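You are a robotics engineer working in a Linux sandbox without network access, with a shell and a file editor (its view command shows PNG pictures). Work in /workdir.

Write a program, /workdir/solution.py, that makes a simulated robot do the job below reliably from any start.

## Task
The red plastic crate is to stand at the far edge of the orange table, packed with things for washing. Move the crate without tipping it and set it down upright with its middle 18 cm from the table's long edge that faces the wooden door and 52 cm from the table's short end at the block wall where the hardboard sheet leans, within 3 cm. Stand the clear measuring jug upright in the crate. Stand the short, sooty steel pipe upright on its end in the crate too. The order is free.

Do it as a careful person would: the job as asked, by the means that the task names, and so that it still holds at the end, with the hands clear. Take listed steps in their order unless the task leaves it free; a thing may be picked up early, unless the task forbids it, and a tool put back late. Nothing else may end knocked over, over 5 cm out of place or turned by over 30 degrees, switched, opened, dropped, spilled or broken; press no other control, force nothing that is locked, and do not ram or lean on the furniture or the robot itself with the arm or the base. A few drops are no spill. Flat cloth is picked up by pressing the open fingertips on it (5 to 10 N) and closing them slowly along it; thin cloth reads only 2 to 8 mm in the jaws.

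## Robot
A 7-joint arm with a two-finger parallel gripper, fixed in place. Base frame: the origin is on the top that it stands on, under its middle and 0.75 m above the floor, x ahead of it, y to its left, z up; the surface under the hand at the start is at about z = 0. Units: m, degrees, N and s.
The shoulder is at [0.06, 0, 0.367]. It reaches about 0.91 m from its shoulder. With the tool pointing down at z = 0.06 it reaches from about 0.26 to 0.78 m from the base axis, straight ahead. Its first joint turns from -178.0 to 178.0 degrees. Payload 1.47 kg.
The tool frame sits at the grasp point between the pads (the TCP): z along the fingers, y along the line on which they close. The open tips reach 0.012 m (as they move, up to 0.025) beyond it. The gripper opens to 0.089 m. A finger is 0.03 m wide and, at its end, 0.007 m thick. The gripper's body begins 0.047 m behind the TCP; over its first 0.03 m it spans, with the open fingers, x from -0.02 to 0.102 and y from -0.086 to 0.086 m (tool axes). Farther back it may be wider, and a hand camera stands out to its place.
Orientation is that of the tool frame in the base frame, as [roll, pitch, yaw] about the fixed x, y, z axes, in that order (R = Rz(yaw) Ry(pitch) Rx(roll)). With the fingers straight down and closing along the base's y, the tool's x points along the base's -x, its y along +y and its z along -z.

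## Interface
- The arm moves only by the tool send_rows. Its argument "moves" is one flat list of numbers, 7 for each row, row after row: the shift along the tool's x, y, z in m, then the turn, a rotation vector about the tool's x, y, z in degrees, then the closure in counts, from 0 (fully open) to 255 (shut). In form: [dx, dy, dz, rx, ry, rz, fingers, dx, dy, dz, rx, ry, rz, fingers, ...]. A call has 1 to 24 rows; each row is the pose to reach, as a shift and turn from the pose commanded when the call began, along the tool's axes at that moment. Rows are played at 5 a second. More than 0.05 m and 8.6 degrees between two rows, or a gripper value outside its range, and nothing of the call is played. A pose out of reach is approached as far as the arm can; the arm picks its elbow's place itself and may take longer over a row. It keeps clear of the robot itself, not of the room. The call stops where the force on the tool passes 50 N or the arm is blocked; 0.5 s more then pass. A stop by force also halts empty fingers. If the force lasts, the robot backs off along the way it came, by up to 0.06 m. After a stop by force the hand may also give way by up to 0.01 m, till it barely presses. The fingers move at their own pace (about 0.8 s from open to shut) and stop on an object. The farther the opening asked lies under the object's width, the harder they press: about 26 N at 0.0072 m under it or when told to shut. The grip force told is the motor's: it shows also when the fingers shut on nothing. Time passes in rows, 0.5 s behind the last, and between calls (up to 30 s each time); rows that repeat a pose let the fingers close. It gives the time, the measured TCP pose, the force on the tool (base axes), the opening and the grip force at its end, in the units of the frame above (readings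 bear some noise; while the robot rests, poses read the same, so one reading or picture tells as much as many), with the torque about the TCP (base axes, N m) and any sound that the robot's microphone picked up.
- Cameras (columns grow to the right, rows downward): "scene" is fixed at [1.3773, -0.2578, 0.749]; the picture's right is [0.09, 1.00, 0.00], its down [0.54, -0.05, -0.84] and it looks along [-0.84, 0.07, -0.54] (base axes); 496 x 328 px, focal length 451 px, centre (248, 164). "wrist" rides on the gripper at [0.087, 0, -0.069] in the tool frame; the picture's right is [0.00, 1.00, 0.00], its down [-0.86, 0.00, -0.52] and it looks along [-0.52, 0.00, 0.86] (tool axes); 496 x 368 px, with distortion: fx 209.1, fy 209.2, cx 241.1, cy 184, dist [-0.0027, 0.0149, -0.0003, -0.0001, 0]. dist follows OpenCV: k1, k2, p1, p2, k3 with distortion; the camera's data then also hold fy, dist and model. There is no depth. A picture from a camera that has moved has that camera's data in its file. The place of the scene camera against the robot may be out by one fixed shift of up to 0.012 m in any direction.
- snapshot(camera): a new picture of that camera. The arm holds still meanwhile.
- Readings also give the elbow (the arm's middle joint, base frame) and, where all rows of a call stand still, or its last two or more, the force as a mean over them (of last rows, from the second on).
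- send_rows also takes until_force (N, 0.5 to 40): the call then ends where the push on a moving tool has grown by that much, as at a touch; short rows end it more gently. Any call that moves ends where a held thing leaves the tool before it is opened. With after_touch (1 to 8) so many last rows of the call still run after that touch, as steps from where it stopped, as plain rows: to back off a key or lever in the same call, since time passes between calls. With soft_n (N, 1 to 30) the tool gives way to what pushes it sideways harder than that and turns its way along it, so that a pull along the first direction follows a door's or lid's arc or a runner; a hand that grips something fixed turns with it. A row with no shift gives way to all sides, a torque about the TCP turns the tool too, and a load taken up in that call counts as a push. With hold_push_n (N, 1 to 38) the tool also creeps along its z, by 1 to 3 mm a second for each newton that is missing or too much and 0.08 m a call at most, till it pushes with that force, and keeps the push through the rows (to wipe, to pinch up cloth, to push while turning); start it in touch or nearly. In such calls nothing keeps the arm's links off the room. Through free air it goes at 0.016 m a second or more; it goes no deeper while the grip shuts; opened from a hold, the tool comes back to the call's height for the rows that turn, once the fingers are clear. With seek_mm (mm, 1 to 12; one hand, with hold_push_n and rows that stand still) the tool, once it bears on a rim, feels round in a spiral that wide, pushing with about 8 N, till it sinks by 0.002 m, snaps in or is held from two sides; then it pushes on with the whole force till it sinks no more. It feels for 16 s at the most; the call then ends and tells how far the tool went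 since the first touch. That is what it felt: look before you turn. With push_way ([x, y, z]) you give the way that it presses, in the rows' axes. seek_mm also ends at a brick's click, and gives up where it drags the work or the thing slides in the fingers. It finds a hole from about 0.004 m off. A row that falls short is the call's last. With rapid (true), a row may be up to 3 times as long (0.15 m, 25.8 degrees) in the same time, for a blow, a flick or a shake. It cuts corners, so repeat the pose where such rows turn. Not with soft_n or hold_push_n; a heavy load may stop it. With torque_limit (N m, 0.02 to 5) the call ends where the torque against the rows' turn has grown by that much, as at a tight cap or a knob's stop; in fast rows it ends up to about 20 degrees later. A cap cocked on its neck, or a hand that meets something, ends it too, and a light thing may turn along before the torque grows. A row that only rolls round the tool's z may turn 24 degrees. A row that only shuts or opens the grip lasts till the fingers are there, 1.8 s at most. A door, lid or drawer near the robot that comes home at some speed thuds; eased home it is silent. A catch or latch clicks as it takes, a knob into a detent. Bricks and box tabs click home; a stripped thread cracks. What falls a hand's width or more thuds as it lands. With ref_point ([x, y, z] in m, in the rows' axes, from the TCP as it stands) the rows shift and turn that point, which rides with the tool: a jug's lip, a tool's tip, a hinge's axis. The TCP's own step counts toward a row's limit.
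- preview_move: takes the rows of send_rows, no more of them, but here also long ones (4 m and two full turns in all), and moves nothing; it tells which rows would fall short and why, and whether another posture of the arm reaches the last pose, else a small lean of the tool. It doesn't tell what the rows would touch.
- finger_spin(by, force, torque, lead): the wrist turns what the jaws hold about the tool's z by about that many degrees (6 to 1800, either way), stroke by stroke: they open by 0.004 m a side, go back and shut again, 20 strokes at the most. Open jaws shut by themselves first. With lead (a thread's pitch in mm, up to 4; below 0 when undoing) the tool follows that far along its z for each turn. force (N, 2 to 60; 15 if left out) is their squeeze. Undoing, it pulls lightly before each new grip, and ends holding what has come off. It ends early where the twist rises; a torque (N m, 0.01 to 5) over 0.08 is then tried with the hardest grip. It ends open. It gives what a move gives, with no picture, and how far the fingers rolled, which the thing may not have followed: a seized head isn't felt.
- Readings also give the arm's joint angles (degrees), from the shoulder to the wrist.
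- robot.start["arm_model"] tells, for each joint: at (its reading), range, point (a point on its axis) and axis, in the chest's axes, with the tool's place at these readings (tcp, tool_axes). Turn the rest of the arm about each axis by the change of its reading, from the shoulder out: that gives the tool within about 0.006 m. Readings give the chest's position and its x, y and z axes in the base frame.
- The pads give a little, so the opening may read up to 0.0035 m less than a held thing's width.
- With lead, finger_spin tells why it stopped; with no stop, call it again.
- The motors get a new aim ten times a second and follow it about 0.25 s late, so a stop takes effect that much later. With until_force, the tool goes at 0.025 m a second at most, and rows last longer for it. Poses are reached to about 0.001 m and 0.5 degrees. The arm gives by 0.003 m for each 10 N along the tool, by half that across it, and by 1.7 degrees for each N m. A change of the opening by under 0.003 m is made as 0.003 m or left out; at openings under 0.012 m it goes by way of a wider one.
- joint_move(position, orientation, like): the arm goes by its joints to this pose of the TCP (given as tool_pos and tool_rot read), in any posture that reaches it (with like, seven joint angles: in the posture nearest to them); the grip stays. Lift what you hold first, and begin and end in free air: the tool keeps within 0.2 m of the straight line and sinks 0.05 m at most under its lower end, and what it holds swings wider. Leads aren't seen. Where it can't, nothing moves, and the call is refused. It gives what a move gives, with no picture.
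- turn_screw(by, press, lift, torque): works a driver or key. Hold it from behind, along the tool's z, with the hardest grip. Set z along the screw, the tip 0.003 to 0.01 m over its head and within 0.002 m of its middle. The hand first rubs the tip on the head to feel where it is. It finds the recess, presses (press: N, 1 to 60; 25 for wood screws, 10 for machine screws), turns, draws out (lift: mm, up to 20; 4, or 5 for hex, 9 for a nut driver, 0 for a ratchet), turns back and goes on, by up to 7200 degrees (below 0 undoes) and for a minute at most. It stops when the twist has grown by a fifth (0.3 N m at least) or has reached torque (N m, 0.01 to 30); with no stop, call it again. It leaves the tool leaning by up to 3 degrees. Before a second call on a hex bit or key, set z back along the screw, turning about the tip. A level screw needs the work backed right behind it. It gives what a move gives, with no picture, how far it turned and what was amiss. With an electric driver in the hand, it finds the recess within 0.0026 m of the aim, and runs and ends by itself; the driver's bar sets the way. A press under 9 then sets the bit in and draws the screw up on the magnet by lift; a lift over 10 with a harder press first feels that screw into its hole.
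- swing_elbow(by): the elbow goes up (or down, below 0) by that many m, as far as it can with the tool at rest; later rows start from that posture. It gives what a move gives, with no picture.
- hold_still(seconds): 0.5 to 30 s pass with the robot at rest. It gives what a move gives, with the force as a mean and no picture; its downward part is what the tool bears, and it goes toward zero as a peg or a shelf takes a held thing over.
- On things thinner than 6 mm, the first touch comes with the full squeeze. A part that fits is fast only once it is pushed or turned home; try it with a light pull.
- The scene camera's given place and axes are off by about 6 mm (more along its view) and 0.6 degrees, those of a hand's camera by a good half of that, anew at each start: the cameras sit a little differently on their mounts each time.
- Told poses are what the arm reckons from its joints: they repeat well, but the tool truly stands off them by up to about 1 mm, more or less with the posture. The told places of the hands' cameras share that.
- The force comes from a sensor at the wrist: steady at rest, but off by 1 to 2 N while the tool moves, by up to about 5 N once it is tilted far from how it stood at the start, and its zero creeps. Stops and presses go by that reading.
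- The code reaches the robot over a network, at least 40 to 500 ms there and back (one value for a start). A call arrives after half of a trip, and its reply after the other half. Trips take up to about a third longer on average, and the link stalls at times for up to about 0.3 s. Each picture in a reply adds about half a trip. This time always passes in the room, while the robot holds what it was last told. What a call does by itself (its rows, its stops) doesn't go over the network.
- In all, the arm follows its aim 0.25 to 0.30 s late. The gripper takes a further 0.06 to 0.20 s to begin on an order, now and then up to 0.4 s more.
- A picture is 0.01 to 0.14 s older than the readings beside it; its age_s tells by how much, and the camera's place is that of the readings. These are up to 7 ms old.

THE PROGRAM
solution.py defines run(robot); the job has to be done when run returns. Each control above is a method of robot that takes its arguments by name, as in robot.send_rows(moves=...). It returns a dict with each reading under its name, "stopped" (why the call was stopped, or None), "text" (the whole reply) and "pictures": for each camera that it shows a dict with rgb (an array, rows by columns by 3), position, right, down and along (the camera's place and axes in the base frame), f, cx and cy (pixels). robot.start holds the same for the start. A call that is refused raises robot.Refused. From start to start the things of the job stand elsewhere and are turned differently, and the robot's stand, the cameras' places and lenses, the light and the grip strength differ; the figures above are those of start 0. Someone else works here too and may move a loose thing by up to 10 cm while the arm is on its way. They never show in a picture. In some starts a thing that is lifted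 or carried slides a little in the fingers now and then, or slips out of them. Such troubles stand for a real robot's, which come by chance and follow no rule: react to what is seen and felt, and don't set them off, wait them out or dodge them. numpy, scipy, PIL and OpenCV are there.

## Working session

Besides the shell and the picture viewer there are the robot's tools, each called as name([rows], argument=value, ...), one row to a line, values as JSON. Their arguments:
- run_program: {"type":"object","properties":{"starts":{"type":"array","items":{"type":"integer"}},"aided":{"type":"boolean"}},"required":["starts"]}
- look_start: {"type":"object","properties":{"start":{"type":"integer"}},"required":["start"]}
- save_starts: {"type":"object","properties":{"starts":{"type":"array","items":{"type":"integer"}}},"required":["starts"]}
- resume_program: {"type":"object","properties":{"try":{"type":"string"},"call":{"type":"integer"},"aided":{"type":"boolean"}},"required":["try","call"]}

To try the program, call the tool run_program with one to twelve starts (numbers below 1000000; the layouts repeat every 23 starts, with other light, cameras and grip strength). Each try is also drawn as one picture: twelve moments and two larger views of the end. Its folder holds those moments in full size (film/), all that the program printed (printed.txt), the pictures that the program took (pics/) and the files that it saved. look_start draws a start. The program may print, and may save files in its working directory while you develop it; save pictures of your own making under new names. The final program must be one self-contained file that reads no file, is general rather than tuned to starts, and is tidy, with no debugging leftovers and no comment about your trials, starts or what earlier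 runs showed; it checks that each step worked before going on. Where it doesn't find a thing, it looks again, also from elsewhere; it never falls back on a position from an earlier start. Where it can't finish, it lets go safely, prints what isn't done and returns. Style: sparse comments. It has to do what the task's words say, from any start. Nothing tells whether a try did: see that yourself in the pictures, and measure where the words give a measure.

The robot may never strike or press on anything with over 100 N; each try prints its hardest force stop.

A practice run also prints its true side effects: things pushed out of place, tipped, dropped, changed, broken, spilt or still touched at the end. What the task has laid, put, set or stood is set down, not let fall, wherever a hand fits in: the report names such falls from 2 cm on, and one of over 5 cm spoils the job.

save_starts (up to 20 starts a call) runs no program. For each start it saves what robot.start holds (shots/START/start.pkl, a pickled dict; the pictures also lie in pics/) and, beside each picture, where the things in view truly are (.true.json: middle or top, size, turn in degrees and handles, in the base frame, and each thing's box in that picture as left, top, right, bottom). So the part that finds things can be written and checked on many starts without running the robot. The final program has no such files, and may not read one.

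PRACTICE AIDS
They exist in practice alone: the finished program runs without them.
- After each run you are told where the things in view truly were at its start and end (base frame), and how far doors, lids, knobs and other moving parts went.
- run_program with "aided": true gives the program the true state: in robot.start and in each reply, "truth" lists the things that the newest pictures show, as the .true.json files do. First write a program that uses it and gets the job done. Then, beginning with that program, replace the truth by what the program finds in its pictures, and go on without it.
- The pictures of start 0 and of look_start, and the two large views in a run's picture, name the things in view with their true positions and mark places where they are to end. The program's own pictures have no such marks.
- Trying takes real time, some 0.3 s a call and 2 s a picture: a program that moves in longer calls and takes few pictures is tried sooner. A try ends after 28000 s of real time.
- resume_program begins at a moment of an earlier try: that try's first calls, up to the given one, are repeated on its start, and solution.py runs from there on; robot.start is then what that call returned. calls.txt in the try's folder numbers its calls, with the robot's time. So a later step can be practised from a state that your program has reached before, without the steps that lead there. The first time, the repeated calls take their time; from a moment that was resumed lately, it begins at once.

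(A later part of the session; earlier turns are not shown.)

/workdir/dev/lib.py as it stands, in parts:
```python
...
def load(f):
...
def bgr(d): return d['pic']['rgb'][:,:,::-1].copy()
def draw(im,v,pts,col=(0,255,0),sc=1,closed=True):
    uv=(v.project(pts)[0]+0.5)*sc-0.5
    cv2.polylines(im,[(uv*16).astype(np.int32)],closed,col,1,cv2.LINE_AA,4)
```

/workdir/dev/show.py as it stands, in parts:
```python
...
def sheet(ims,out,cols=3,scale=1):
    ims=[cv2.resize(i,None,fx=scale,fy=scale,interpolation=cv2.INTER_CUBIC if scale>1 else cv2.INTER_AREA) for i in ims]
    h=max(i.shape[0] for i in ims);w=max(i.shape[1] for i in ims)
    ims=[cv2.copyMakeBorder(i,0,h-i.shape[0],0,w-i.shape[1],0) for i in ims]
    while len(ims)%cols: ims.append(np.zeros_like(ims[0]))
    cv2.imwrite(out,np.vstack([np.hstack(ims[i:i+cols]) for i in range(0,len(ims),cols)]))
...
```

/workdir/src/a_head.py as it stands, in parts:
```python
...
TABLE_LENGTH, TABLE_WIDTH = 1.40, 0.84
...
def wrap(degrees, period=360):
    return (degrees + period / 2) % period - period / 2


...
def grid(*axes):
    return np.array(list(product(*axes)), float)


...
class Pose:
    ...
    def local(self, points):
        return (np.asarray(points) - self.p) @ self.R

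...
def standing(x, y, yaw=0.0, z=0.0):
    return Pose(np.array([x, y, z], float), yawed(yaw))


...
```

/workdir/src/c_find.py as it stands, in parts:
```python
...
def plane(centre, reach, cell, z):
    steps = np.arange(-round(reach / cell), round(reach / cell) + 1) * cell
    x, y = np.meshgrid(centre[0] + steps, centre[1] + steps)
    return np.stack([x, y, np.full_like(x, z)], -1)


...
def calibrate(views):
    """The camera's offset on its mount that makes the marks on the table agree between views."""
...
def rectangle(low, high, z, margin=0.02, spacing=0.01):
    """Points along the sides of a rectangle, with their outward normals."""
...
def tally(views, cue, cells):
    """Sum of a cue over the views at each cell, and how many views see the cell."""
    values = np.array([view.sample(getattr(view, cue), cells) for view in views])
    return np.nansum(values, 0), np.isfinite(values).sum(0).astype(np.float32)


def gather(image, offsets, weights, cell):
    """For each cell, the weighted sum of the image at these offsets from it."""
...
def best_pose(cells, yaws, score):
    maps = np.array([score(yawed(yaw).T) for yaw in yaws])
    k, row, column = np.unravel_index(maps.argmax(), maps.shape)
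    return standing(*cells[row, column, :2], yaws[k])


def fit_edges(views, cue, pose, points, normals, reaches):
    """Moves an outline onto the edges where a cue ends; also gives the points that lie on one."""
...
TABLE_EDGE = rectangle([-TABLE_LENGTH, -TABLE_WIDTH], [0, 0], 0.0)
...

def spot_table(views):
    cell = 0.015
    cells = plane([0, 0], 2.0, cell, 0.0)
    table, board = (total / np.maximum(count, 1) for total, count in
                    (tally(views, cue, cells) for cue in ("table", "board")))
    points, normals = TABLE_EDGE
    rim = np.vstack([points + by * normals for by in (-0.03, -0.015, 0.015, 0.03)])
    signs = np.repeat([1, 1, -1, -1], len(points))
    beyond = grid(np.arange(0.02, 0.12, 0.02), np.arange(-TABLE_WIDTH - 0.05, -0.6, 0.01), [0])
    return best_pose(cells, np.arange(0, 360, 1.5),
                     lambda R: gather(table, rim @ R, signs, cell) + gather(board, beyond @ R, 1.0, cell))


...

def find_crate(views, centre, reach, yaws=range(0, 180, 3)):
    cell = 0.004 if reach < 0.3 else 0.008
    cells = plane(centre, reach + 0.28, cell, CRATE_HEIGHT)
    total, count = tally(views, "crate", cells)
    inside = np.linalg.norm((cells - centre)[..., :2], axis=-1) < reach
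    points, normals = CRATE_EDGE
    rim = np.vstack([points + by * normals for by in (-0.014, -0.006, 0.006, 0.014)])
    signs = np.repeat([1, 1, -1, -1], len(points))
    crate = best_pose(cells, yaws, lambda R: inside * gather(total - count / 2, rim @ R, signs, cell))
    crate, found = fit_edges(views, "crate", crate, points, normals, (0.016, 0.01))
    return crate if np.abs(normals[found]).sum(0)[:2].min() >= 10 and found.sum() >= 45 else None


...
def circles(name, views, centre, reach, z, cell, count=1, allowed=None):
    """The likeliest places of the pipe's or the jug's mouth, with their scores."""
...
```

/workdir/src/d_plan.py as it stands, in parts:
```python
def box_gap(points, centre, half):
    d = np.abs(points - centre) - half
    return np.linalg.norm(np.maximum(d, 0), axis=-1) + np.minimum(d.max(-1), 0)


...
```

```bash
cd /workdir; cat src/d_plan.py src/e_job.py
```

```text
def box_gap(points, centre, half):
    d = np.abs(points - centre) - half
    return np.linalg.norm(np.maximum(d, 0), axis=-1) + np.minimum(d.max(-1), 0)


def column_gap(points, radius, height):
    d = np.stack([np.linalg.norm(points[..., :2], axis=-1) - radius,
                  np.abs(points[..., 2] - height / 2) - height / 2], -1)
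    return np.linalg.norm(np.maximum(d, 0), axis=-1) + np.minimum(d.max(-1), 0)


def crate_gap(points):
    half = CRATE_HEIGHT / 2
    outside = box_gap(points, [0, 0, half], [*CRATE_HALF, half])
    return np.maximum(outside, (CRATE_INNER - np.abs(points[..., :2])).min(-1))


def pipe_gap(points):
    return column_gap(points, PIPE_RADIUS, PIPE_HEIGHT)


def handle_gap(points):
    return box_gap(points, [0.08, 0, 0.08], [0.022, 0.012, 0.055])


def jug_gap(points):
    spout = box_gap(points, [-0.06, 0, 0.13], [0.013, 0.012, 0.015])
    return np.minimum(column_gap(points, JUG_RIM, JUG_HEIGHT), np.minimum(handle_gap(points), spout))


GAP = {"crate": crate_gap, "pipe": pipe_gap, "jug": jug_gap}
OUTLINE = {
    "pipe": np.vstack([ring(PIPE_RADIUS, z, 8) for z in (0, PIPE_HEIGHT / 2, PIPE_HEIGHT)]),
    "jug": np.vstack([ring(JUG_FOOT, 0, 12), ring(0.056, 0.09, 12), ring(JUG_RIM, JUG_HEIGHT, 12),
                      grid([0.102], [-0.012, 0.012], [0.03, 0.08, 0.135]), [[-0.073, 0, JUG_HEIGHT]]]),
}
WIDE = {"crate": 0.055, "pipe": 0.085, "jug": 0.05}
LOOSE = {"crate": 0.045, "pipe": 0.064, "jug": 0.034}


def hand_outline(opening):
    half = opening / 2
    fingers = [(x, side * (half + out), z) for x, side in product((-0.015, 0.015), (-1, 1))
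               for out, z in ((0, 0.022), (0.007, 0.022), (0.012, 0), (0.028, -0.025))]
    body = grid([-0.02, 0.02], np.linspace(-half - 0.042, half + 0.042, 7), [-0.047, -0.077])
    camera = grid([0.05, 0.075, 0.102], [-0.025, 0.025], [-0.047, -0.09])
    wrist = [ring(0.05, z, 10) for z in (-0.105, -0.14, -0.18, -0.23)]
    return np.vstack([fingers, body, camera, *wrist])


def clearance(points, things):
    gaps = [GAP[name](pose.local(points)).min() for name, pose in things.items()]
    return min(gaps, default=1.0)


def pipe_grasps(pipe):
    for yaw, tilt in product(range(0, 360, 15), (0, -12, 12, -24, 24, 36)):
        yield abs(tilt) / 12, Pose(pipe([0, 0, PIPE_HEIGHT - 0.026]), pointing(yaw, tilt))


def jug_grasps(jug):
    """Pinches of the wall, away from the handle and the spout."""
    flare = np.degrees(np.arctan2(JUG_RIM - JUG_FOOT, JUG_HEIGHT))
    angles = [side * a for side in (-1, 1) for a in range(45, 140, 15)]
    for angle, way, tilt in product(angles, (-1, 1), (0, 10, 20, 28, 35, 42, 48, -12, -24)):
        depth = 0.014 - 0.006 * abs(tilt) / 45
        wall = Pose(jug((JUG_RIM - 0.003) * heading(angle) + (JUG_HEIGHT - depth) * UP),
                    jug.R @ yawed(angle) @ turn([0, 1, 0], flare))
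        grasp = wall @ Pose(np.zeros(3), pointing(90 * way, tilt))
        if handle_gap(jug.local(grasp(hand_outline(0.01)))).min() > 0.008:
            yield abs(tilt) / 12 + (abs(abs(angle) - 90) / 40) ** 2, grasp


GRASPS = {"pipe": pipe_grasps, "jug": jug_grasps}
STANDOFF = 0.075


def approach(kin, grasp):
    """From travel height to the grasp."""
    near = grasp.backed(STANDOFF)
    azimuth, radius = kin.polar(near.p)
    high = Pose(kin.at(azimuth, np.clip(radius, 0.3, 0.66 + 0.15 * np.linalg.norm(grasp.R[:2, 2])),
                       TRAVEL_HEIGHT), grasp.R)
    return [high, between(high, near, 0.5), near, grasp.backed(STANDOFF / 2), grasp]


def carry_path(kin, start, end, spin, lift):
    """Straight up, round the base with the thing kept level, and straight down."""
    (a0, r0), (a1, r1) = kin.polar(start.p), kin.polar(end.p)
    low = start.shifted(0.03 * UP)
    free = float(np.clip(r0, max(0.3, r0 - 0.03), 0.7))
    radii = [np.clip(r0, r0 + (free - r0) * 0.6, 1) if r0 < 0.3 else r0 - 0.02 * (r0 > 0.66)]
    radii += list(np.linspace(free, r1, 6)[1:])
    arc = [Pose(kin.at(a0 + s * (a1 - a0), r, start.p[2] + lift), yawed(s * spin) @ start.R)
           for s, r in zip(np.linspace(0, 1, 6), radii)]
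    return [low, between(low, arc[0], 0.5), *arc, between(arc[-1], end, 0.5), end]


def plan_placing(kin, name, thing, grasp, others):
    """The path of the tool that takes a gripped, upright thing to a free spot in the crate."""
    crate = others["crate"]
    held = grasp.inverse() @ thing
    shape = np.vstack([held(OUTLINE[name]), hand_outline(LOOSE[name])])
    options = []
    for u, v in grid([-0.11, -0.09, -0.07, 0.07, 0.09, 0.11], [-0.075, -0.05, -0.025, 0, 0.025, 0.05, 0.075]):
        spot = crate([u, v, CRATE_FLOOR])
        swing = kin.polar(spot)[0] - kin.polar(thing.p)[0]
        for extra in range(-180, 181, 20):
            end = Pose(spot, yawed(swing + extra) @ thing.R) @ held.inverse()
            room = clearance(end(shape), others)
            if room > 0.008:
                cost = -min(room, 0.035) * 150 + abs(extra) / 150 + 3 * kin.polar(end.p)[1] - 5 * abs(u)
                options.append((cost, end, swing + extra))
    options.sort(key=lambda option: option[0])
    lift = CRATE_HEIGHT + 0.035 - thing.p[2]
    for first in range(0, min(len(options), 240), 40):
        paths = [carry_path(kin, grasp, end, spin, lift) + [end.backed(0.06)]
                 for _, end, spin in options[first:first + 40]]
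        for path, count in zip(paths, kin.followed([[grasp] + path for path in paths])):
            if count > len(path) and all(clearance(pose(shape), others) > 0.008 for pose in path[1:-1]):
                return path[:-1]
    return None


def plan_grasps(kin, name, things):
    """Grasps that can be reached and that lead into the crate, the best first."""
    others = {key: pose for key, pose in things.items() if key != name}
    hand, options = hand_outline(WIDE[name]), []
    for cost, grasp in GRASPS[name](things[name]):
        path = approach(kin, grasp)
        room = min(clearance(pose(hand), others) for pose in path)
        if room > 0.006 and clearance(grasp(hand[16:]), {name: things[name]}) > 0.005:
            twist = abs(wrap(grasp.yaw - kin.polar(grasp.p)[0]))
            options.append((cost - 100 * min(room, 0.03) + twist / 200, path + [grasp.shifted(0.03 * UP)]))
    options.sort(key=lambda option: option[0])
    paths = [path for _, path in options]
    reached = [path for path, count in zip(paths, kin.followed(paths) if paths else []) if count == len(path)]
    for path in reached[:25]:
        if plan_placing(kin, name, things[name], path[-2], others):
            yield path[-2]


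def crate_route(crate, goal, obstacles):
    """Crate poses that lead to the goal, and the least gap to the obstacles on the way."""
    points = np.vstack([pose(OUTLINE[name]) for name, pose in obstacles.items()] + [[9.0, 9.0, 0.0]])
    here = goal.local(crate.p)
    best = None
    for lane in (None, 0.0, 0.03, 0.06):
        corners = [here, np.zeros(3)] if lane is None else [here, [lane, here[1], 0], [lane, 0, 0], np.zeros(3)]
        corners = goal(np.array(corners, float) * [1, 1, 0])
        along = np.r_[0, np.cumsum(np.linalg.norm(np.diff(corners, axis=0), axis=1) + 1e-9)]
        twist = wrap(goal.yaw - crate.yaw, 180)
        route = [standing(*(np.interp(s * along[-1], along, c) for c in corners.T[:2]), crate.yaw + s * twist)
                 for s in np.linspace(0, 1, 25)]
        gap = min(box_gap(pose.local(points)[:, :2], 0, CRATE_HALF).min() for pose in route[2:])
        if best is None or min(gap, 0.05) > best[0] + 0.004:
            best = gap, route
    return best[1], best[0]


def plan_crate_grasps(kin, route, things):
    """Grips in the middle of a long wall, each with the part of the route that it can do."""
    options = []
    for side, way in product((-1, 1), (0, 180)):
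        grip = Pose(np.array([0, side * (CRATE_HALF[1] - 0.0065), CRATE_HEIGHT - 0.044]), pointing(way))
        grasp = route[0] @ grip
        leant = Pose(grip.p + 0.02 * UP, turn([-side, 0, 0], 12) @ grip.R)
        start = approach(kin, grasp.backed(0.02)) + [grasp]
        count = min(kin.followed([start + [pose @ tool for pose in route] for tool in (grip, leant)])) - len(start)
        others = {name: pose for name, pose in things.items() if name != "crate"}
        if count > 3 and clearance(grasp(hand_outline(WIDE["crate"])), others) > 0.004:
            twist = abs(wrap(grasp.yaw - kin.polar(grasp.p)[0]))
            options.append((twist / 360 - count, grip, count))
    return [option[1:] for option in sorted(options, key=lambda option: option[0])]


class Job:
    def __init__(self, robot):
        self.arm = Arm(robot)
        self.kin = self.arm.kin
        self.eye = Eye(robot, self.arm)
        self.things, self.goal = {}, None

    def look_at(self, target, height, slant=0):
        """A picture of the target from about that height, as nearly from above as the arm allows."""
        azimuth = self.kin.polar(target)[0]
        options = []
        for yaw, angle in product((0, -45, 45, -90, 90, -150, 150), range(-30, 61, 10)):
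            R = pointing(azimuth + yaw, angle + 21)
            camera = target - (height - target[2]) * (np.tan(np.radians(angle)) * heading(azimuth + yaw) - UP)
            options.append((abs(angle - slant) + abs(yaw) / 12, Pose(camera - R @ self.eye.mount.p, R)))
        poses = [pose for _, pose in sorted(options, key=lambda option: option[0])]
        for pose in [pose for pose, q in zip(poses, self.kin.solve(poses)) if q[3] < 160][:6]:
            if self.arm.travel(pose):
                return self.eye.take()
        raise Failed("no place to look from")

    def survey(self):
        self.arm.rise()
        views = []
        for azimuth in range(-120, 81, 40):
            if self.arm.travel(Pose(self.kin.at(azimuth, 0.45, 0.6), pointing(azimuth, 40))):
                views.append(self.eye.take("survey"))
        self.goal, self.things = stub_survey(views)
        for along in (-0.45, -0.1):
            self.look_at(self.goal([along, -0.42, 0]), 0.6, 10).tag("end")

    def locate(self, name):
        height = 0.58 if name == "crate" else 0.46
        view = self.look_at(self.things[name].p + 0.08 * UP, height).tag("top " + name)
        self.things[name] = stub_find(name, view) or self.things[name]
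        return self.things[name]

    def packed(self, name):
        spot = self.things["crate"].local(self.things[name].p)
        return bool((np.abs(spot[:2]) < CRATE_INNER).all())

    def reach(self, name, grasp, standoff=0.0):
        """Brings the open hand round the thing, checking on the way that it is still there."""
        arm, planned = self.arm, self.things[name]
        path = approach(self.kin, grasp.backed(standoff))
        arm.set_opening(WIDE[name])
        for label, waypoints in (("high", []), ("near", path[1:3])):
            if waypoints:
                arm.move(*[pose.shifted(self.things[name].p - planned.p) for pose in waypoints])
            seen = stub_find(name, self.eye.take(label + " " + name))
            if seen is None:
                raise Failed(f"the {name} is not where it was")
            self.things[name] = seen
            if distance(seen, planned) > 0.015:
                raise Failed(f"the {name} has moved")
        grasp = grasp.shifted(self.things[name].p - planned.p)
        if not arm.follow(grasp.backed(STANDOFF + standoff - 0.01), grasp, step=0.008, until_force=6):
            if np.linalg.norm(arm.pose.p - grasp.p) > 0.004:
                arm.follow(path[2])
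                raise Failed(f"the hand met something on its way to the {name}")
        self.eye.take("around " + name)

    def release(self, name):
        self.arm.set_opening(LOOSE[name])
        self.arm.follow(self.arm.pose.backed(0.085 if name == "crate" else 0.06), step=0.015)
        self.arm.rise()

    def move_crate(self):
        arm, crate = self.arm, self.things["crate"]
        outside = {name: self.things[name] for name in GRASPS if not self.packed(name)}
        route, gap = crate_route(crate, self.goal, outside)
        for grip, count in plan_crate_grasps(self.kin, route, self.things):
            if arm.travel(approach(self.kin, (crate @ grip).backed(0.02))[0]):
                break
        else:
            raise Failed("no way to grip the crate")
        self.reach("crate", crate @ grip, 0.02)
        empty = arm.force()
        arm.set_opening(0)
        shut = arm.opening
        dbg(self, "shut", "crate")
        if not 0.005 < shut < 0.02:
            self.release("crate")
            raise Failed("the crate's wall is not in the grip")
        base = route[0].shifted(self.things["crate"].p - crate.p)
        held, lean = base @ grip, 0.0
        axis = -np.sign(grip.p[1]) * crate.R[:, 0]

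        def leant(height, angle):
            return Pose(held.p + height * UP, turn(axis, angle) @ held.R)

        # The crate's weight prises the jaws apart; leaning the hand by as much keeps it level.
        for height in (0.004, 0.007, 0.009, 0.011, 0.013, 0.02):
            lean = min(lean + 3.5, 5.5 + 1440 * max(arm.opening - shut, 0), 13)
            arm.follow(leant(height, lean), step=0.003, swing=1.5)
            dbg(self, f"lift {height} {lean:.1f}", "crate")
        self.eye.take("held crate")
        if empty[2] - arm.force()[2] < 5:
            self.release("crate")
            raise Failed("the crate slipped")
        tool = base.inverse() @ leant(height, lean)
        arm.follow(*[pose @ tool for pose in route[2:count]], step=0.016, swing=2)
        dbg(self, "carried", "crate")
        arm.follow(arm.pose.shifted(-0.025 * UP), step=0.002, until_force=6)
        dbg(self, "touch", "crate")
        here = arm.pose
        arm.follow(Pose(here.p - 0.002 * UP, (route[count - 1] @ grip).R), swing=2.5)
        dbg(self, "level", "crate")
        self.things["crate"] = route[count - 1]
        self.release("crate")

    def pack(self, name):
        arm = self.arm
        for grasp in plan_grasps(self.kin, name, self.things):
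            if arm.travel(approach(self.kin, grasp)[0]):
                break
        else:
            raise Failed(f"no way to grip the {name}")
        self.reach(name, grasp)
        grasp, thing = arm.pose, self.things[name]
        others = {key: pose for key, pose in self.things.items() if key != name}
        path = plan_placing(self.kin, name, thing, grasp, others)
        if path is None:
            self.release(name)
            raise Failed(f"no way to bring the {name} into the crate")
        dbg(self, "around", name)
        arm.set_opening(0)
        dbg(self, "shut", name)
        arm.follow(path[0], step=0.008)
        arm.force()
        dbg(self, "lifted", name)
        self.eye.take("lifted " + name)
        if arm.opening < 0.002:
            self.release(name)
            raise Failed("slipped")
        arm.follow(*path[1:-2], step=0.03, swing=7)
        arm.force()
        dbg(self, "over", name)
        self.eye.take("over " + name)
        if arm.opening < 0.002:
            self.release(name)
            raise Failed("slipped later")
        end = path[-1]
        arm.follow(end.shifted(0.03 * UP), step=0.02)
        arm.follow(end.shifted(-0.008 * UP), step=0.002, until_force=4)
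        dbg(self, "touch", name)
        self.things[name] = end @ (grasp.inverse() @ thing)
        self.release(name)
        self.eye.take("left " + name)

    def work(self):
        self.survey()
        for name in ("pipe", "jug", "crate"):
            self.locate(name)
        for _ in range(10):
            try:
                if distance(self.things["crate"], self.goal) > 0.012:
                    self.move_crate()
                    self.locate("crate")
                    continue
                name = next((name for name in GRASPS if not self.packed(name)), None)
                if name is None:
                    self.locate("crate")
                    return
                self.locate(name)
                self.pack(name)
                self.locate(name)
            except Failed as reason:
                print("Trying again:", reason)
                self.arm.rise()
                self.locate("crate")


def run(robot):
    Job(robot).work()
```

```bash
cd /workdir; cat dev/stub.py dev/tail.py dev/lib.py dev/vis_test.py dev/show.py
```

```text
import pickle, faulthandler
LOG=[]
NAMES=dict(crate='plastic crate',jug='measuring jug',pipe='steel pipe mould')
def _truth(o):
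    return {x['name']:x for x in (o.get('truth') or [])}
class View:
    def tag(s,t): s.d['tag']=t; return s
class Eye:
    def __init__(s,robot,arm):
        s.robot,s.arm=robot,arm; w=robot.start['pictures']['wrist']
        s.mount=arm.pose.inverse()@Pose(np.array(w['position']),np.array([w['right'],w['down'],w['along']]).T)
        LOG.append(dict(tag='start',pic=robot.start['pictures']['scene'],truth=robot.start.get('truth')))
    def take(s,tag=''):
        o=s.robot.snapshot(camera='wrist'); v=View()
        v.d=dict(tag=tag,pic=o['pictures']['wrist'],p=s.arm.pose.p,R=s.arm.pose.R,opening=s.arm.opening,truth=o.get('truth')); LOG.append(v.d); return v
def stub_find(name,view):
    t=_truth(view.d).get(NAMES[name])
    return t and standing(*t['centre'][:2],t['yaw'],round(max(t['foot_top_z'][0],0),3))@standing(-0.0145*(name=='jug'),0)
def stub_survey(views):
    T={}
    for d in LOG: T.update(_truth(d))
    st=T['bare back strip']
    return standing(*st['top'][:2],st['yaw'])@standing(0.33,-0.04,90),{k:standing(*T[n]['centre'][:2],T[n]['yaw']) for k,n in NAMES.items()}
def dbg(*a): pass

import pickle, faulthandler, sys as _sys, time as _time
_NAMES=dict(crate='plastic crate',jug='measuring jug',pipe='steel pipe mould')
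class _Proxy:
    def __init__(s,robot):
        s._r=robot; s.start=robot.start; s.Refused=robot.Refused; s._f=open('trace.txt','w',buffering=1); s._n=0; s._last={}; s._o=robot.start
        s.log=[dict(tag='start',pic=robot.start['pictures']['scene'],truth=robot.start.get('truth'),start={k:v for k,v in robot.start.items() if k!='pictures'},wrist=robot.start['pictures']['wrist'])]
    def __getattr__(s,name):
        def call(**kw):
            fr=_sys._getframe(1); st=[]
            while fr and len(st)<12:
                if fr.f_code.co_name not in('play','follow','run','_run','<module>','work','call','joint_move','take'): st.append(fr.f_code.co_name+(':'+fr.f_locals['name'] if isinstance(fr.f_locals.get('name'),str) else ''))
                if fr.f_code.co_name=='work': break
                fr=fr.f_back
            where='<'.join(st[:3]); s._n+=1
            try: o=getattr(s._r,name)(**kw)
            except s.Refused as e:
                print(s._n,name,where,'REFUSED',e,file=s._f); raise
            line=f"{s._n} {name[:5]} {where}"
            if 'tool_pos' in o:
                s._o=o; line+=f" t{o['t']:.0f} {o['tool_pos']} F{o['contact_force']} o{o['opening']}"
                snd=[l for l in o['text'].split('\n') if 'sound' in l or 'heard' in l]
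                line+=(' STOP '+o['stopped'][:70] if o['stopped'] else '')+' '.join(snd)
            for k,n in _NAMES.items():
                for t in o.get('truth') or []:
                    v=(t.get('centre'),t.get('yaw'),t.get('tilt'),t.get('foot_top_z',[0])[0])
                    if t['name']==n and s._last.get(k)!=v: s._last[k]=v; line+=f" |{k} {v}"
            if name=='snapshot':
                line+=f' #{len(s.log)}'
                s.log.append(dict(tag=where,pic=o['pictures'][kw['camera']],p=np.array(s._o['tool_pos']),R=Rotation.from_euler('xyz',s._o['tool_rot'],degrees=True).as_matrix(),opening=s._o['opening'],truth=o.get('truth')))
            print(line,file=s._f)
            return o
        return call
_run=run
def run(robot):
    faulthandler.dump_traceback_later(1200, exit=True)
    p=_Proxy(robot)
    try: _run(p)
    finally:
        faulthandler.cancel_dump_traceback_later()
        pickle.dump(globals().get('LOG') or p.log,open('log.pkl','wb'))
import sys,glob,pickle,time,os,warnings
sys.path.insert(0,'/workdir/dev'); from show import sheet
exec(''.join(open(f'/workdir/src/{n}.py').read() for n in ['a_head','b_arm','c_view','c_find','d_plan'] if os.path.exists(f'/workdir/src/{n}.py')))
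np.set_printoptions(suppress=True,linewidth=200,precision=3)
NAMES=dict(crate='plastic crate',jug='measuring jug',pipe='steel pipe mould')
def load(f):
    L=pickle.load(open(f,'rb')); T={}
    for d in L:
        for t in d.get('truth') or []: T.setdefault(t['name'],t)
    cur={k:T.get(n) for k,n in NAMES.items()}
    for d in L:
        d['vis']=set()
        for t in d.get('truth') or []:
            for k,n in NAMES.items():
                if t['name']==n: cur[k]=t; d['vis'].add(k)
        d['T']=dict(cur)
        if 'p' in d and d['tag']!='start' and d.get('cam','wrist')=='wrist':
            d['v']=View(d['pic'],Pose(d['p'],d['R']),d.get('opening',0.089))
    st=T.get('bare back strip')
    return L,(standing(*st['top'][:2],st['yaw']) if st else None)
def tpose(d,k):
    t=d['T'][k]; return standing(*t['centre'][:2],t['yaw'],max(t['foot_top_z'][0],0))@standing(-0.0145*(k=='jug'),0)
def bgr(d): return d['pic']['rgb'][:,:,::-1].copy()
def draw(im,v,pts,col=(0,255,0),sc=1,closed=True):
    uv=(v.project(pts)[0]+0.5)*sc-0.5
    cv2.polylines(im,[(uv*16).astype(np.int32)],closed,col,1,cv2.LINE_AA,4)
exec(open('dev/lib.py').read())
import collections
S=collections.defaultdict(list)
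for f in sorted(glob.glob(sys.argv[1])):
    L,T=load(f); t=time.time(); tb=T@standing(0.85,0.14)
    e=calibrate([d['v'] for d in L[1:12]])
    sv=[d['v'] for d in L[1:7]]
    t0=spot_table(sv)
    for d in L[1:]: d['v'].pose=d['v'].told@e
    t1=fit_table([d['v'] for d in L[1:12]],t0); g=np.array([-.52,-.18,0])
    out=f"{f[5:16]} table {1000*tb.local(t0.p)[:2]} {wrap(t0.yaw-tb.yaw):.1f} goal {t1 and (1000*(tb.local(t1(g))-g)[:2]).round(1)}"
    c=find_crate(sv,np.array([0.06,0,0]),0.9); out+=f" crate {c and 1000*distance(c,tpose(L[1],'crate')):.1f}"
    on=lambda P:box_gap(t1.local(P)[...,:2],[-.7,-.42],[.7,.42])<0
    for n in ('pipe','jug'):
        out+=f" {n} "+' '.join(f"{s:.2f}@{1000*distance(p,tpose(L[1],n)):.0f}" for s,p in circles(n,sv,t1([-.7,-.42,0]),0.8,0,0.004,3,on))
    print(out,f'{time.time()-t:.0f}s',flush=True)
    for i,d in enumerate(L):
        w=d['tag'].split()
        if len(w)<2 or w[0] not in('top','high','near','around','left'): continue
        n=w[1]; tp=tpose(d,n); v=d['v']; c0=tp.p+[0.021,-0.013,0]
        if n=='crate':
            c=find_crate([v],c0,0.14,np.arange(-15,16,3)+tp.yaw+1)
            S[d['tag']].append('--' if c is None else f"{1000*distance(c,tp):.0f}/{wrap(c.yaw-tp.yaw,180):.1f}")
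        else:
            z=0.012*(tp.p[2]>0.005); pk=circles(n,[v],c0,0.14,z,0.0015,2)
            s=f"{pk[0][0]:.2f}@{1000*distance(pk[0][1],tp):.0f}({pk[1][0]:.2f})"
            if n=='jug': y,q=handle_direction([v],pk[0][1]); s+=f"y{wrap(y-tp.yaw):.0f}/{q:.1f}"
            S[d['tag']+' in'*(z>0)].append(s)
for k,v in S.items(): print(k,' '.join(v))
import pickle,sys,numpy as np,cv2
def sheet(ims,out,cols=3,scale=1):
    ims=[cv2.resize(i,None,fx=scale,fy=scale,interpolation=cv2.INTER_CUBIC if scale>1 else cv2.INTER_AREA) for i in ims]
    h=max(i.shape[0] for i in ims);w=max(i.shape[1] for i in ims)
    ims=[cv2.copyMakeBorder(i,0,h-i.shape[0],0,w-i.shape[1],0) for i in ims]
    while len(ims)%cols: ims.append(np.zeros_like(ims[0]))
    cv2.imwrite(out,np.vstack([np.hstack(ims[i:i+cols]) for i in range(0,len(ims),cols)]))
if __name__=='__main__':
    L=pickle.load(open(sys.argv[1],'rb')); idx=eval(sys.argv[2]); ims=[]
    for i in idx:
        im=L[i]['pic']['rgb'][:,:,::-1].copy(); cv2.putText(im,f"{i} {L[i]['tag']}",(5,18),0,0.5,(0,255,255),1); ims.append(im)
    sheet(ims,'dev/v.png',int(sys.argv[3]) if len(sys.argv)>3 else 3,float(sys.argv[4]) if len(sys.argv)>4 else 1)
```

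```bash
cd /workdir; sed -i "s/' in'\*(z>0)/' in'*int(z>0)/" dev/vis_test.py; timeout 550 python dev/vis_test.py 'runs/01[01]*/log.pkl'
```

```text
010_start11 table [-110.   -5.] 1.5 goal [-117.8   -4.3] crate 2.4 pipe 0.64@2 0.57@416 0.53@591 jug 0.60@4 0.32@927 0.29@556 6s
010_start7/ table [-20.  10.] 1.5 goal [-2.7 -2.2] crate 6.7 pipe 0.97@2 0.52@512 0.46@247 jug 0.66@3 0.31@514 0.31@407 6s
011_start10 table [-95. -20.] 0.0 goal [-117.6   -3.9] crate 1.8 pipe 0.94@0 0.57@548 0.53@746 jug 0.62@2 0.34@607 0.33@375 7s
011_start13 table [-17.735  -2.114] 0.0 goal [-6.6 -5.3] crate 0.7 pipe 0.68@2 0.58@309 0.42@264 jug 0.60@3 0.35@579 0.35@477 6s
011_start16 table [-5. -5.] 0.0 goal [-2.6 -3.7] crate 3.6 pipe 0.88@4 0.51@658 0.50@545 jug 0.57@4 0.31@466 0.31@478 6s
011_start17 table [-28.342   8.492] 1.5 goal [-2.5 -4.5] crate 3.3 pipe 0.90@1 0.59@341 0.45@315 jug 0.51@6 0.37@497 0.33@429 6s
011_start19 table [ -5. -20.] 0.0 goal [-2.2 -4.6] crate 2.5 pipe 0.97@2 0.52@178 0.51@463 jug 0.83@1 0.36@673 0.31@621 6s
011_start2/ table [-10.  -5.] 1.5 goal [-5.6 -3. ] crate 5.3 pipe 0.99@1 0.54@431 0.52@163 jug 0.42@4 0.35@577 0.32@440 7s
011_start27 table [-110.   10.] 1.5 goal [-115.7   -5.1] crate 2.4 pipe 0.91@4 0.59@415 0.56@625 jug 0.51@4 0.29@661 0.29@327 7s
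011_start8/ table [-21.978   2.128] 1.5 goal [-3.3 -6.3] crate 1.7 pipe 0.95@1 0.61@213 0.49@410 jug 0.77@3 0.39@363 0.39@384 6s
top pipe 1.00@3(0.00) 1.00@3(0.00) 1.00@1(0.14) 0.99@1(0.13) 0.94@2(0.00) 0.95@3(0.00) 0.89@2(0.19) 1.00@0(0.00) 0.95@1(0.00) 0.94@1(0.03) 0.94@2(0.01) 0.89@2(0.00) 0.91@1(0.11) 0.89@2(0.16) 0.86@2(0.42) 0.85@1(0.43) 0.93@3(0.38) 0.94@3(0.42) 0.68@2(0.21) 0.73@2(0.22)
top jug 0.88@3(0.30)y1/0.7 0.88@2(0.34)y1/1.1 0.96@1(0.30)y1/1.2 0.96@1(0.46)y1/1.0 0.90@2(0.42)y0/0.8 0.92@2(0.41)y0/0.9 0.85@2(0.37)y0/1.0 0.88@0(0.34)y1/0.8 0.89@0(0.43)y1/0.9 0.87@2(0.39)y0/1.0 0.88@2(0.47)y0/1.3 0.92@2(0.29)y0/0.7 0.93@0(0.36)y0/0.7 0.95@1(0.33)y0/1.1 0.94@1(0.40)y0/1.1 0.91@4(0.34)y0/0.9 0.88@5(0.36)y0/0.9 0.93@3(0.42)y0/1.1 0.92@2(0.45)y0/1.0 0.81@1(0.33)y-2/0.9 0.82@2(0.41)y0/0.8 0.76@2(0.40)y1/0.8
top crate 2/-0.2 1/0.1 1/-0.0 4/-0.4 4/0.3 3/0.2 3/0.1 3/0.0 4/0.2 4/0.2 6/0.2 1/-0.1 0/0.0 0/0.0 2/0.1 4/0.6 3/0.6 2/-0.1 1/-0.1 2/-0.1 2/0.0 2/0.4 2/0.3 4/-0.2 4/-0.3 4/0.0 4/-0.0 2/-0.0 1/0.0 1/-0.0 0/0.1 1/-0.0 1/0.0 0/-0.1
high crate -- -- -- -- -- -- -- -- 6/0.0 6/-0.2 -- --
near crate -- -- -- -- -- 27/0.3 -- -- -- -- -- --
around crate -- -- -- -- -- -- -- -- -- -- -- --
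high pipe 1.00@2(0.15) 0.67@3(0.24) 1.00@3(0.00) 1.00@2(0.00) 1.00@1(0.00) 0.99@2(0.00) 1.00@2(0.29) 1.00@1(0.45) 0.99@2(0.13) 0.97@2(0.45)
near pipe 1.00@3(0.52) 0.60@5(0.31) 0.91@5(0.01) 1.00@3(0.01) 0.96@3(0.07) 0.97@1(0.03) 0.97@3(0.41) 1.00@2(0.32) 1.00@2(0.35) 1.00@2(0.52)
around pipe 1.00@4(0.64) 0.63@2(0.27) 1.00@2(0.10) 1.00@3(0.00) 0.97@3(0.00) 0.98@3(0.01) 0.78@3(0.41) 0.92@1(0.11) 1.00@0(0.50) 0.90@3(0.41)
left pipe in 0.54@1(0.12) 0.43@3(0.05) 0.14@1(0.04) 0.42@3(0.03) 0.18@167(0.18) 0.16@3(0.02) 0.29@2(0.19) 0.50@5(0.26) 0.95@2(0.00) 0.19@3(0.11)
top pipe in 0.72@1(0.56) 0.62@2(0.08) 0.66@3(0.05) 0.75@1(0.08) 0.68@2(0.40) 0.63@1(0.09) 0.59@2(0.06) 0.73@2(0.66) 0.80@1(0.00) 0.69@2(0.06)
high jug 0.94@2(0.37)y-1/0.6 0.85@3(0.37)y-1/1.0 0.94@2(0.42)y-2/0.2 0.85@2(0.43)y0/0.8 0.77@2(0.47)y-1/0.8 0.76@3(0.43)y0/0.8 0.84@0(0.49)y0/0.8 0.83@1(0.48)y2/0.8 0.62@5(0.39)y0/0.8 0.92@2(0.45)y0/0.9 0.75@2(0.44)y-2/0.7 0.87@1(0.49)y1/0.8
near jug 0.94@2(0.45)y-1/0.5 0.83@3(0.43)y-1/0.3 0.74@1(0.40)y2/0.2 0.88@2(0.40)y0/0.3 0.91@2(0.53)y1/0.3 0.82@2(0.57)y0/0.3 0.99@0(0.59)y0/0.8 0.85@1(0.50)y0/0.0 0.50@5(0.40)y94/0.1 0.73@2(0.43)y52/0.2 0.80@2(0.48)y-2/0.8 0.85@2(0.49)y-1/0.6
around jug 0.95@2(0.49)y-1/0.4 0.55@1(0.45)y137/0.2 0.72@1(0.48)y164/0.1 0.67@2(0.46)y-51/0.7 0.62@2(0.47)y0/0.5 0.82@1(0.47)y-76/0.1 0.75@3(0.58)y146/0.2 0.50@84(0.48)y134/0.4 0.68@2(0.47)y140/0.0 0.46@137(0.46)y-133/0.4
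left jug in 0.72@2(0.56)y-2/0.5 0.65@1(0.53)y2/0.3 0.76@1(0.55)y1/0.2 0.72@2(0.45)y1/0.6 0.78@2(0.46)y0/0.5 0.69@1(0.48)y1/0.6 0.71@2(0.48)y-2/0.6 0.66@4(0.43)y-132/0.0 0.68@1(0.49)y-176/0.1 0.84@0(0.53)y-2/0.2
top jug in 0.59@2(0.46)y0/0.9 0.71@2(0.44)y0/0.9 0.75@2(0.49)y1/0.6 0.79@2(0.49)y-1/1.0 0.56@2(0.45)y0/0.3 0.68@1(0.45)y-1/0.7 0.63@1(0.45)y0/1.0 0.75@2(0.43)y0/1.1 0.74@2(0.48)y0/0.9 0.62@1(0.44)y-2/0.5
```

```bash
cd /workdir; python dev/show.py runs/010_start11/log.pkl "range(1,10)" 3 1
```

```text
(no output)
```

View /workdir/dev/v.png

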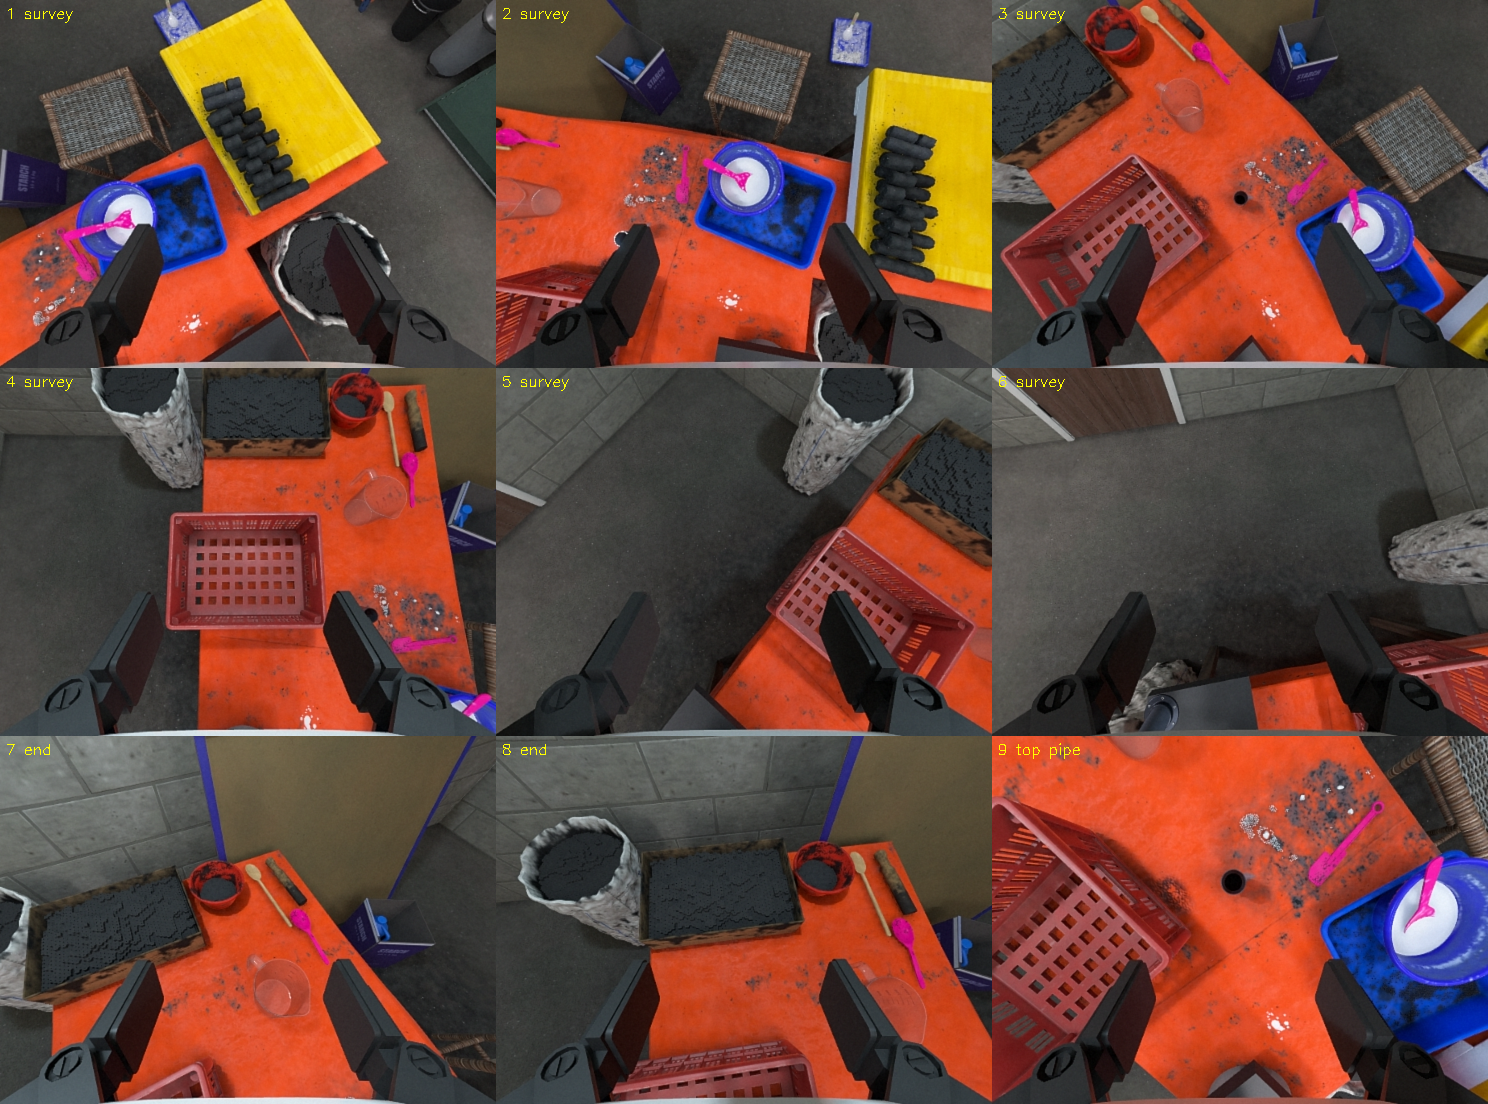

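```bash
cd /workdir; cat > dev/t.py <<'EOF'
exec(open('dev/lib.py').read())
ims=[]
for f in sorted(glob.glob('runs/01[01]*/log.pkl'))[:6]:
    L,T=load(f); tb=T@standing(0.85,0.14)
    for sv in ([d['v'] for d in L[1:7]],):
        cells=tb(plane([-.6,-.4],1.1,0.005,0))
        t,b=(a/np.maximum(c,1) for a,c in (tally(sv,k,cells) for k in ('table','board')))
        c=tally(sv,'table',cells)[1]
        im=(np.dstack([0.3*(c>0),b,t])*255).astype(np.uint8)
        cv2.rectangle(im,(int((1.1+.6-1.4)/.005),int((1.1+.4-.84)/.005)),(int((1.7)/.005),int(1.5/.005)),(255,255,255),1)
        ims.append(im[::-1])
sheet(ims,'dev/v.png',3,1)
EOF
python dev/t.py
```

```text
(no output)
```

View /workdir/dev/v.png

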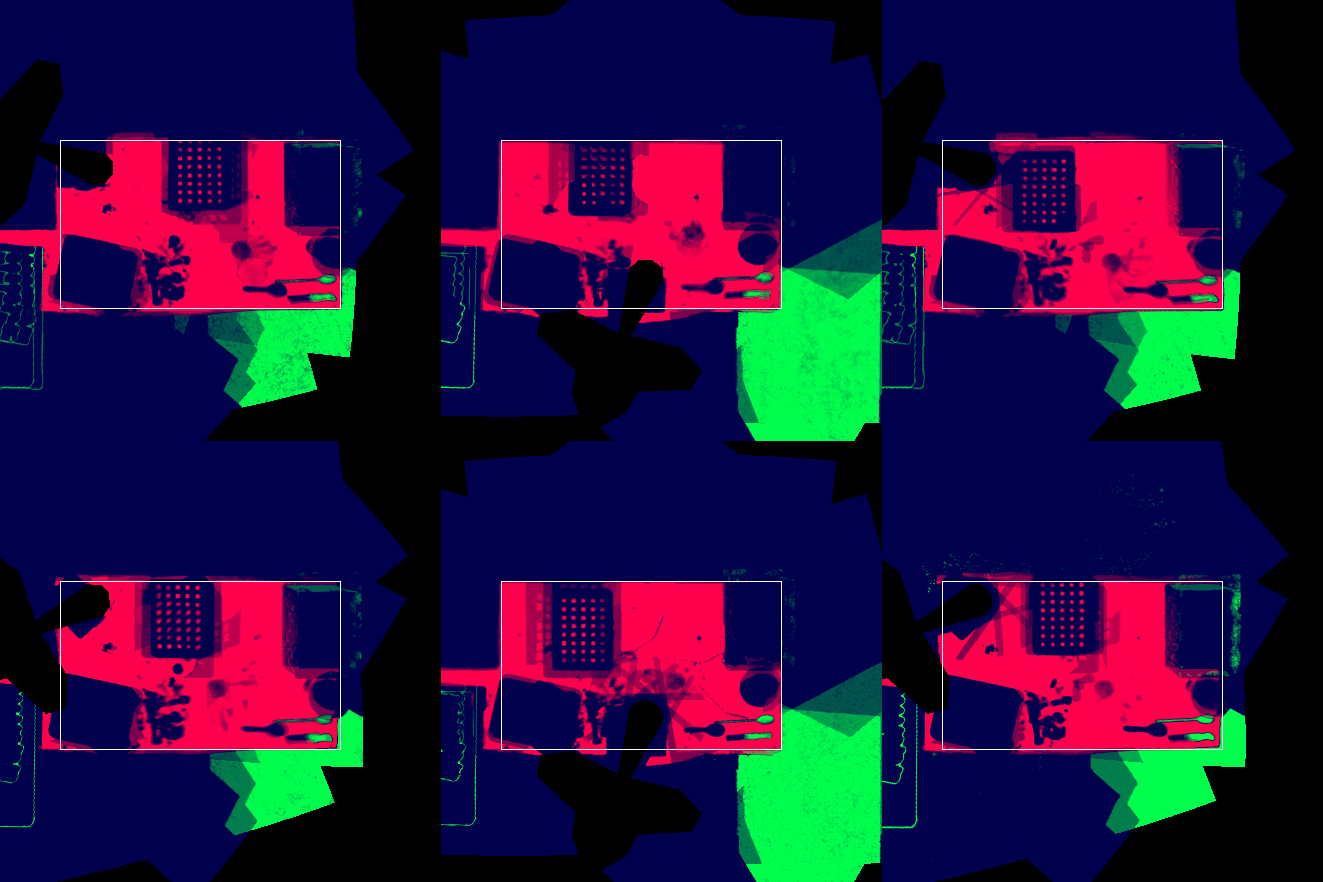

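```bash
cd /workdir; python - <<'EOF'
import re
s=open('src/c_find.py').read()
a=s.index('def spot_table'); b=s.index('def find_crate')
s=s[:a]+'''BOARD_STRIP = grid(np.arange(0.02, 0.08, 0.015), np.arange(-TABLE_WIDTH, -0.66, 0.015), [0])


def spot_table(views):
    """The outline that holds the most orange, with none beyond its sides or the hardboard's end."""
    cell = 0.015
    cells = plane([0, 0], 2.0, cell, 0.0)
    table, board = (total / np.maximum(count, 1) for total, count in
                    (tally(views, cue, cells) for cue in ("table", "board")))
    area = grid(np.arange(-TABLE_LENGTH, 0.2, cell / 2), np.arange(-TABLE_WIDTH - 0.2, 0.2, cell / 2), [0])
    x, y, _ = area.T
    weights = np.where(x > 0.008, -2.0, np.where((y > 0.008) | (y < -TABLE_WIDTH - 0.03), -1.0, 0.25))
    return best_pose(cells, np.arange(0, 360, 1.5),
                     lambda R: gather(table, area @ R, weights, cell) + gather(board, BOARD_STRIP @ R, 1.0, cell))


def fit_table(views, table):
    """The table's frame from the two edges that the goal is measured from, or None."""
    points, normals = TABLE_EDGE
    used = normals.sum(1) > 0
    table, found = fit_edges(views, "table", table, points[used], normals[used], (0.06, 0.03, 0.018))
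    on_end, on_side = normals[used][found].sum(0)[:2]
    board, count = tally(views, "board", table(BOARD_STRIP))
    return table if on_end >= 8 and on_side >= 25 and board.sum() > 0.5 * count.sum() else None


'''+s[b:]
open('src/c_find.py','w').write(s)
EOF
cat > dev/t.py <<'EOF'
exec(open('dev/lib.py').read())
ims=[]
for f in sorted(glob.glob('runs/01[01]*/log.pkl')):
    L,T=load(f); tb=T@standing(0.85,0.14)
    sv=[d['v'] for d in L[1:7]]
    t=time.time();t0=spot_table(sv);t=time.time()-t
    e=calibrate([d['v'] for d in L[1:12]])
    for d in L[1:]: d['v'].pose=d['v'].told@e
    t2=spot_table([d['v'] for d in L[1:9]])
    t1=fit_table([d['v'] for d in L[1:12]],t0); g=np.array([-.52,-.18,0])
    b,c=tally([d['v'] for d in L[1:12]],'board',t1(BOARD_STRIP))
    print(f"{f[5:16]} table {1000*tb.local(t0.p)[:2]} {wrap(t0.yaw-tb.yaw):.1f} {1000*tb.local(t2.p)[:2]} goal {t1 and (1000*(tb.local(t1(g))-g)[:2]).round(1)} corner {1000*tb.local(t1.p)[:2]} {wrap(t1.yaw-tb.yaw):.2f} {b.sum()/c.sum():.2f} {t:.1f}s")
    on=lambda P:box_gap(t1.local(P)[...,:2],[-.7,-.42],[.7,.42])<0
    print('   ',[(round(s,2),T.local(p.p)[:2].round(2).tolist()) for s,p in circles('pipe',sv,t1([-.7,-.42,0]),0.8,0,0.004,4,on)])
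EOF
python dev/t.py
```

```text
010_start11 table [-20.  25.] 1.5 [-20.  25.] goal [-4.4 -4.5] corner [-4.078 -5.479] -0.11 0.96 3.0s
    [(0.66, [0.01, -0.35]), (0.61, [-0.4, -0.38]), (0.55, [-0.48, -0.37]), (0.54, [-0.53, -0.6])]
010_start7/ table [-5. -5.] 0.0 [-5. -5.] goal [-2.7 -2.2] corner [-3.134 -0.898] 0.14 0.99 3.0s
    [(0.97, [0.03, -0.41]), (0.52, [-0.48, -0.37]), (0.46, [-0.2, -0.49]), (0.45, [0.59, -0.66])]
011_start10 table [-20.  25.] 1.5 [-5. 10.] goal [-2.6 -3.8] corner [-2.674 -3.697] 0.02 0.99 3.0s
    [(0.95, [0.16, -0.37]), (0.61, [-0.39, -0.39]), (0.56, [-0.48, -0.37]), (0.52, [-0.52, -0.6])]
011_start13 table [-17.735  19.099] 0.0 [ 3.478 19.099] goal [-6.6 -5.3] corner [-6.322 -6.124] -0.09 0.99 2.8s
    [(0.68, [0.04, -0.3]), (0.58, [-0.2, -0.5]), (0.42, [-0.19, -0.43]), (0.4, [-0.42, -0.6])]
011_start16 table [-5. -5.] 0.0 [-5. -5.] goal [-2.6 -3.7] corner [-2.84  -3.097] 0.06 0.98 2.8s
    [(0.88, [0.18, -0.3]), (0.51, [-0.48, -0.37]), (0.5, [0.59, -0.66]), (0.44, [-0.2, -0.49])]
011_start17 table [ 3.478 19.099] 0.0 [-7.129  8.492] goal [-2.3 -4.6] corner [-1.881 -5.762] -0.13 1.00 2.9s
    [(0.89, [0.12, -0.36]), (0.6, [-0.2, -0.49]), (0.45, [-0.19, -0.43]), (0.4, [-0.53, -0.58])]
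011_start19 table [-5. -5.] 0.0 [-5. -5.] goal [-2.2 -4.6] corner [-2.468 -3.757] 0.09 1.00 3.0s
    [(0.97, [-0.02, -0.38]), (0.52, [-0.19, -0.44]), (0.51, [-0.48, -0.37]), (0.47, [0.6, -0.66])]Traceback (most recent call last):
  File "/workdir/dev/t.py", line 11, in <module>
    b,c=tally([d['v'] for d in L[1:12]],'board',t1(BOARD_STRIP))
                                                ~~^^^^^^^^^^^^^
TypeError: 'NoneType' object is not callable
```

```bash
cd /workdir; cat > dev/t.py <<'EOF'
exec(open('dev/lib.py').read())
ims=[]
for f in ['runs/011_start2/log.pkl','runs/011_start27/log.pkl','runs/011_start8/log.pkl']:
    L,T=load(f); tb=T@standing(0.85,0.14)
    sv=[d['v'] for d in L[1:7]]
    t=time.time();t0=spot_table(sv);t=time.time()-t
    e=calibrate([d['v'] for d in L[1:12]])
    for d in L[1:]: d['v'].pose=d['v'].told@e
    print(1000*tb.local(t0.p),wrap(t0.yaw-tb.yaw))
    points, normals = TABLE_EDGE
    used = normals.sum(1) > 0
    tt=t0
    for r in (0.06,0.03,0.018):
        tt,found=fit_edges([d['v'] for d in L[1:12]],'table',tt,points[used],normals[used],(r,))
        b,c=tally([d['v'] for d in L[1:12]],'board',tt(BOARD_STRIP))
        print(r,1000*tb.local(tt.p),normals[used][found].sum(0)[:2],b.sum()/c.sum())
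    for i in (7,8):
        im=bgr(L[i]); draw(im,L[i]['v'],tt(BOARD_STRIP)); ims.append(im)
sheet(ims,'dev/v.png',2,1)
EOF
python dev/t.py
```

```text
[-10.  25.   0.] 1.5
0.06 [-5.598 -1.841  0.   ] [24. 43.] 0.32418394
0.03 [-6.027 -2.053  0.   ] [26. 48.] 0.324949
0.018 [-6.04  -1.887  0.   ] [28. 49.] 0.32438093
[-20.  25.   0.] 1.5
0.06 [-3.897 -4.644  0.   ] [21. 51.] 0.9985667
0.03 [-3.872 -5.445  0.   ] [24. 51.] 0.9989103
0.018 [-3.985 -5.637  0.   ] [24. 56.] 0.9989736
[-43.191  23.342   0.   ] 3.0000000000000284
0.06 [-3.477 -2.604  0.   ] [29. 84.] 0.9869816
0.03 [-3.976 -4.993  0.   ] [42. 81.] 0.9845152
0.018 [-3.595 -5.43   0.   ] [43. 82.] 0.9843312
```

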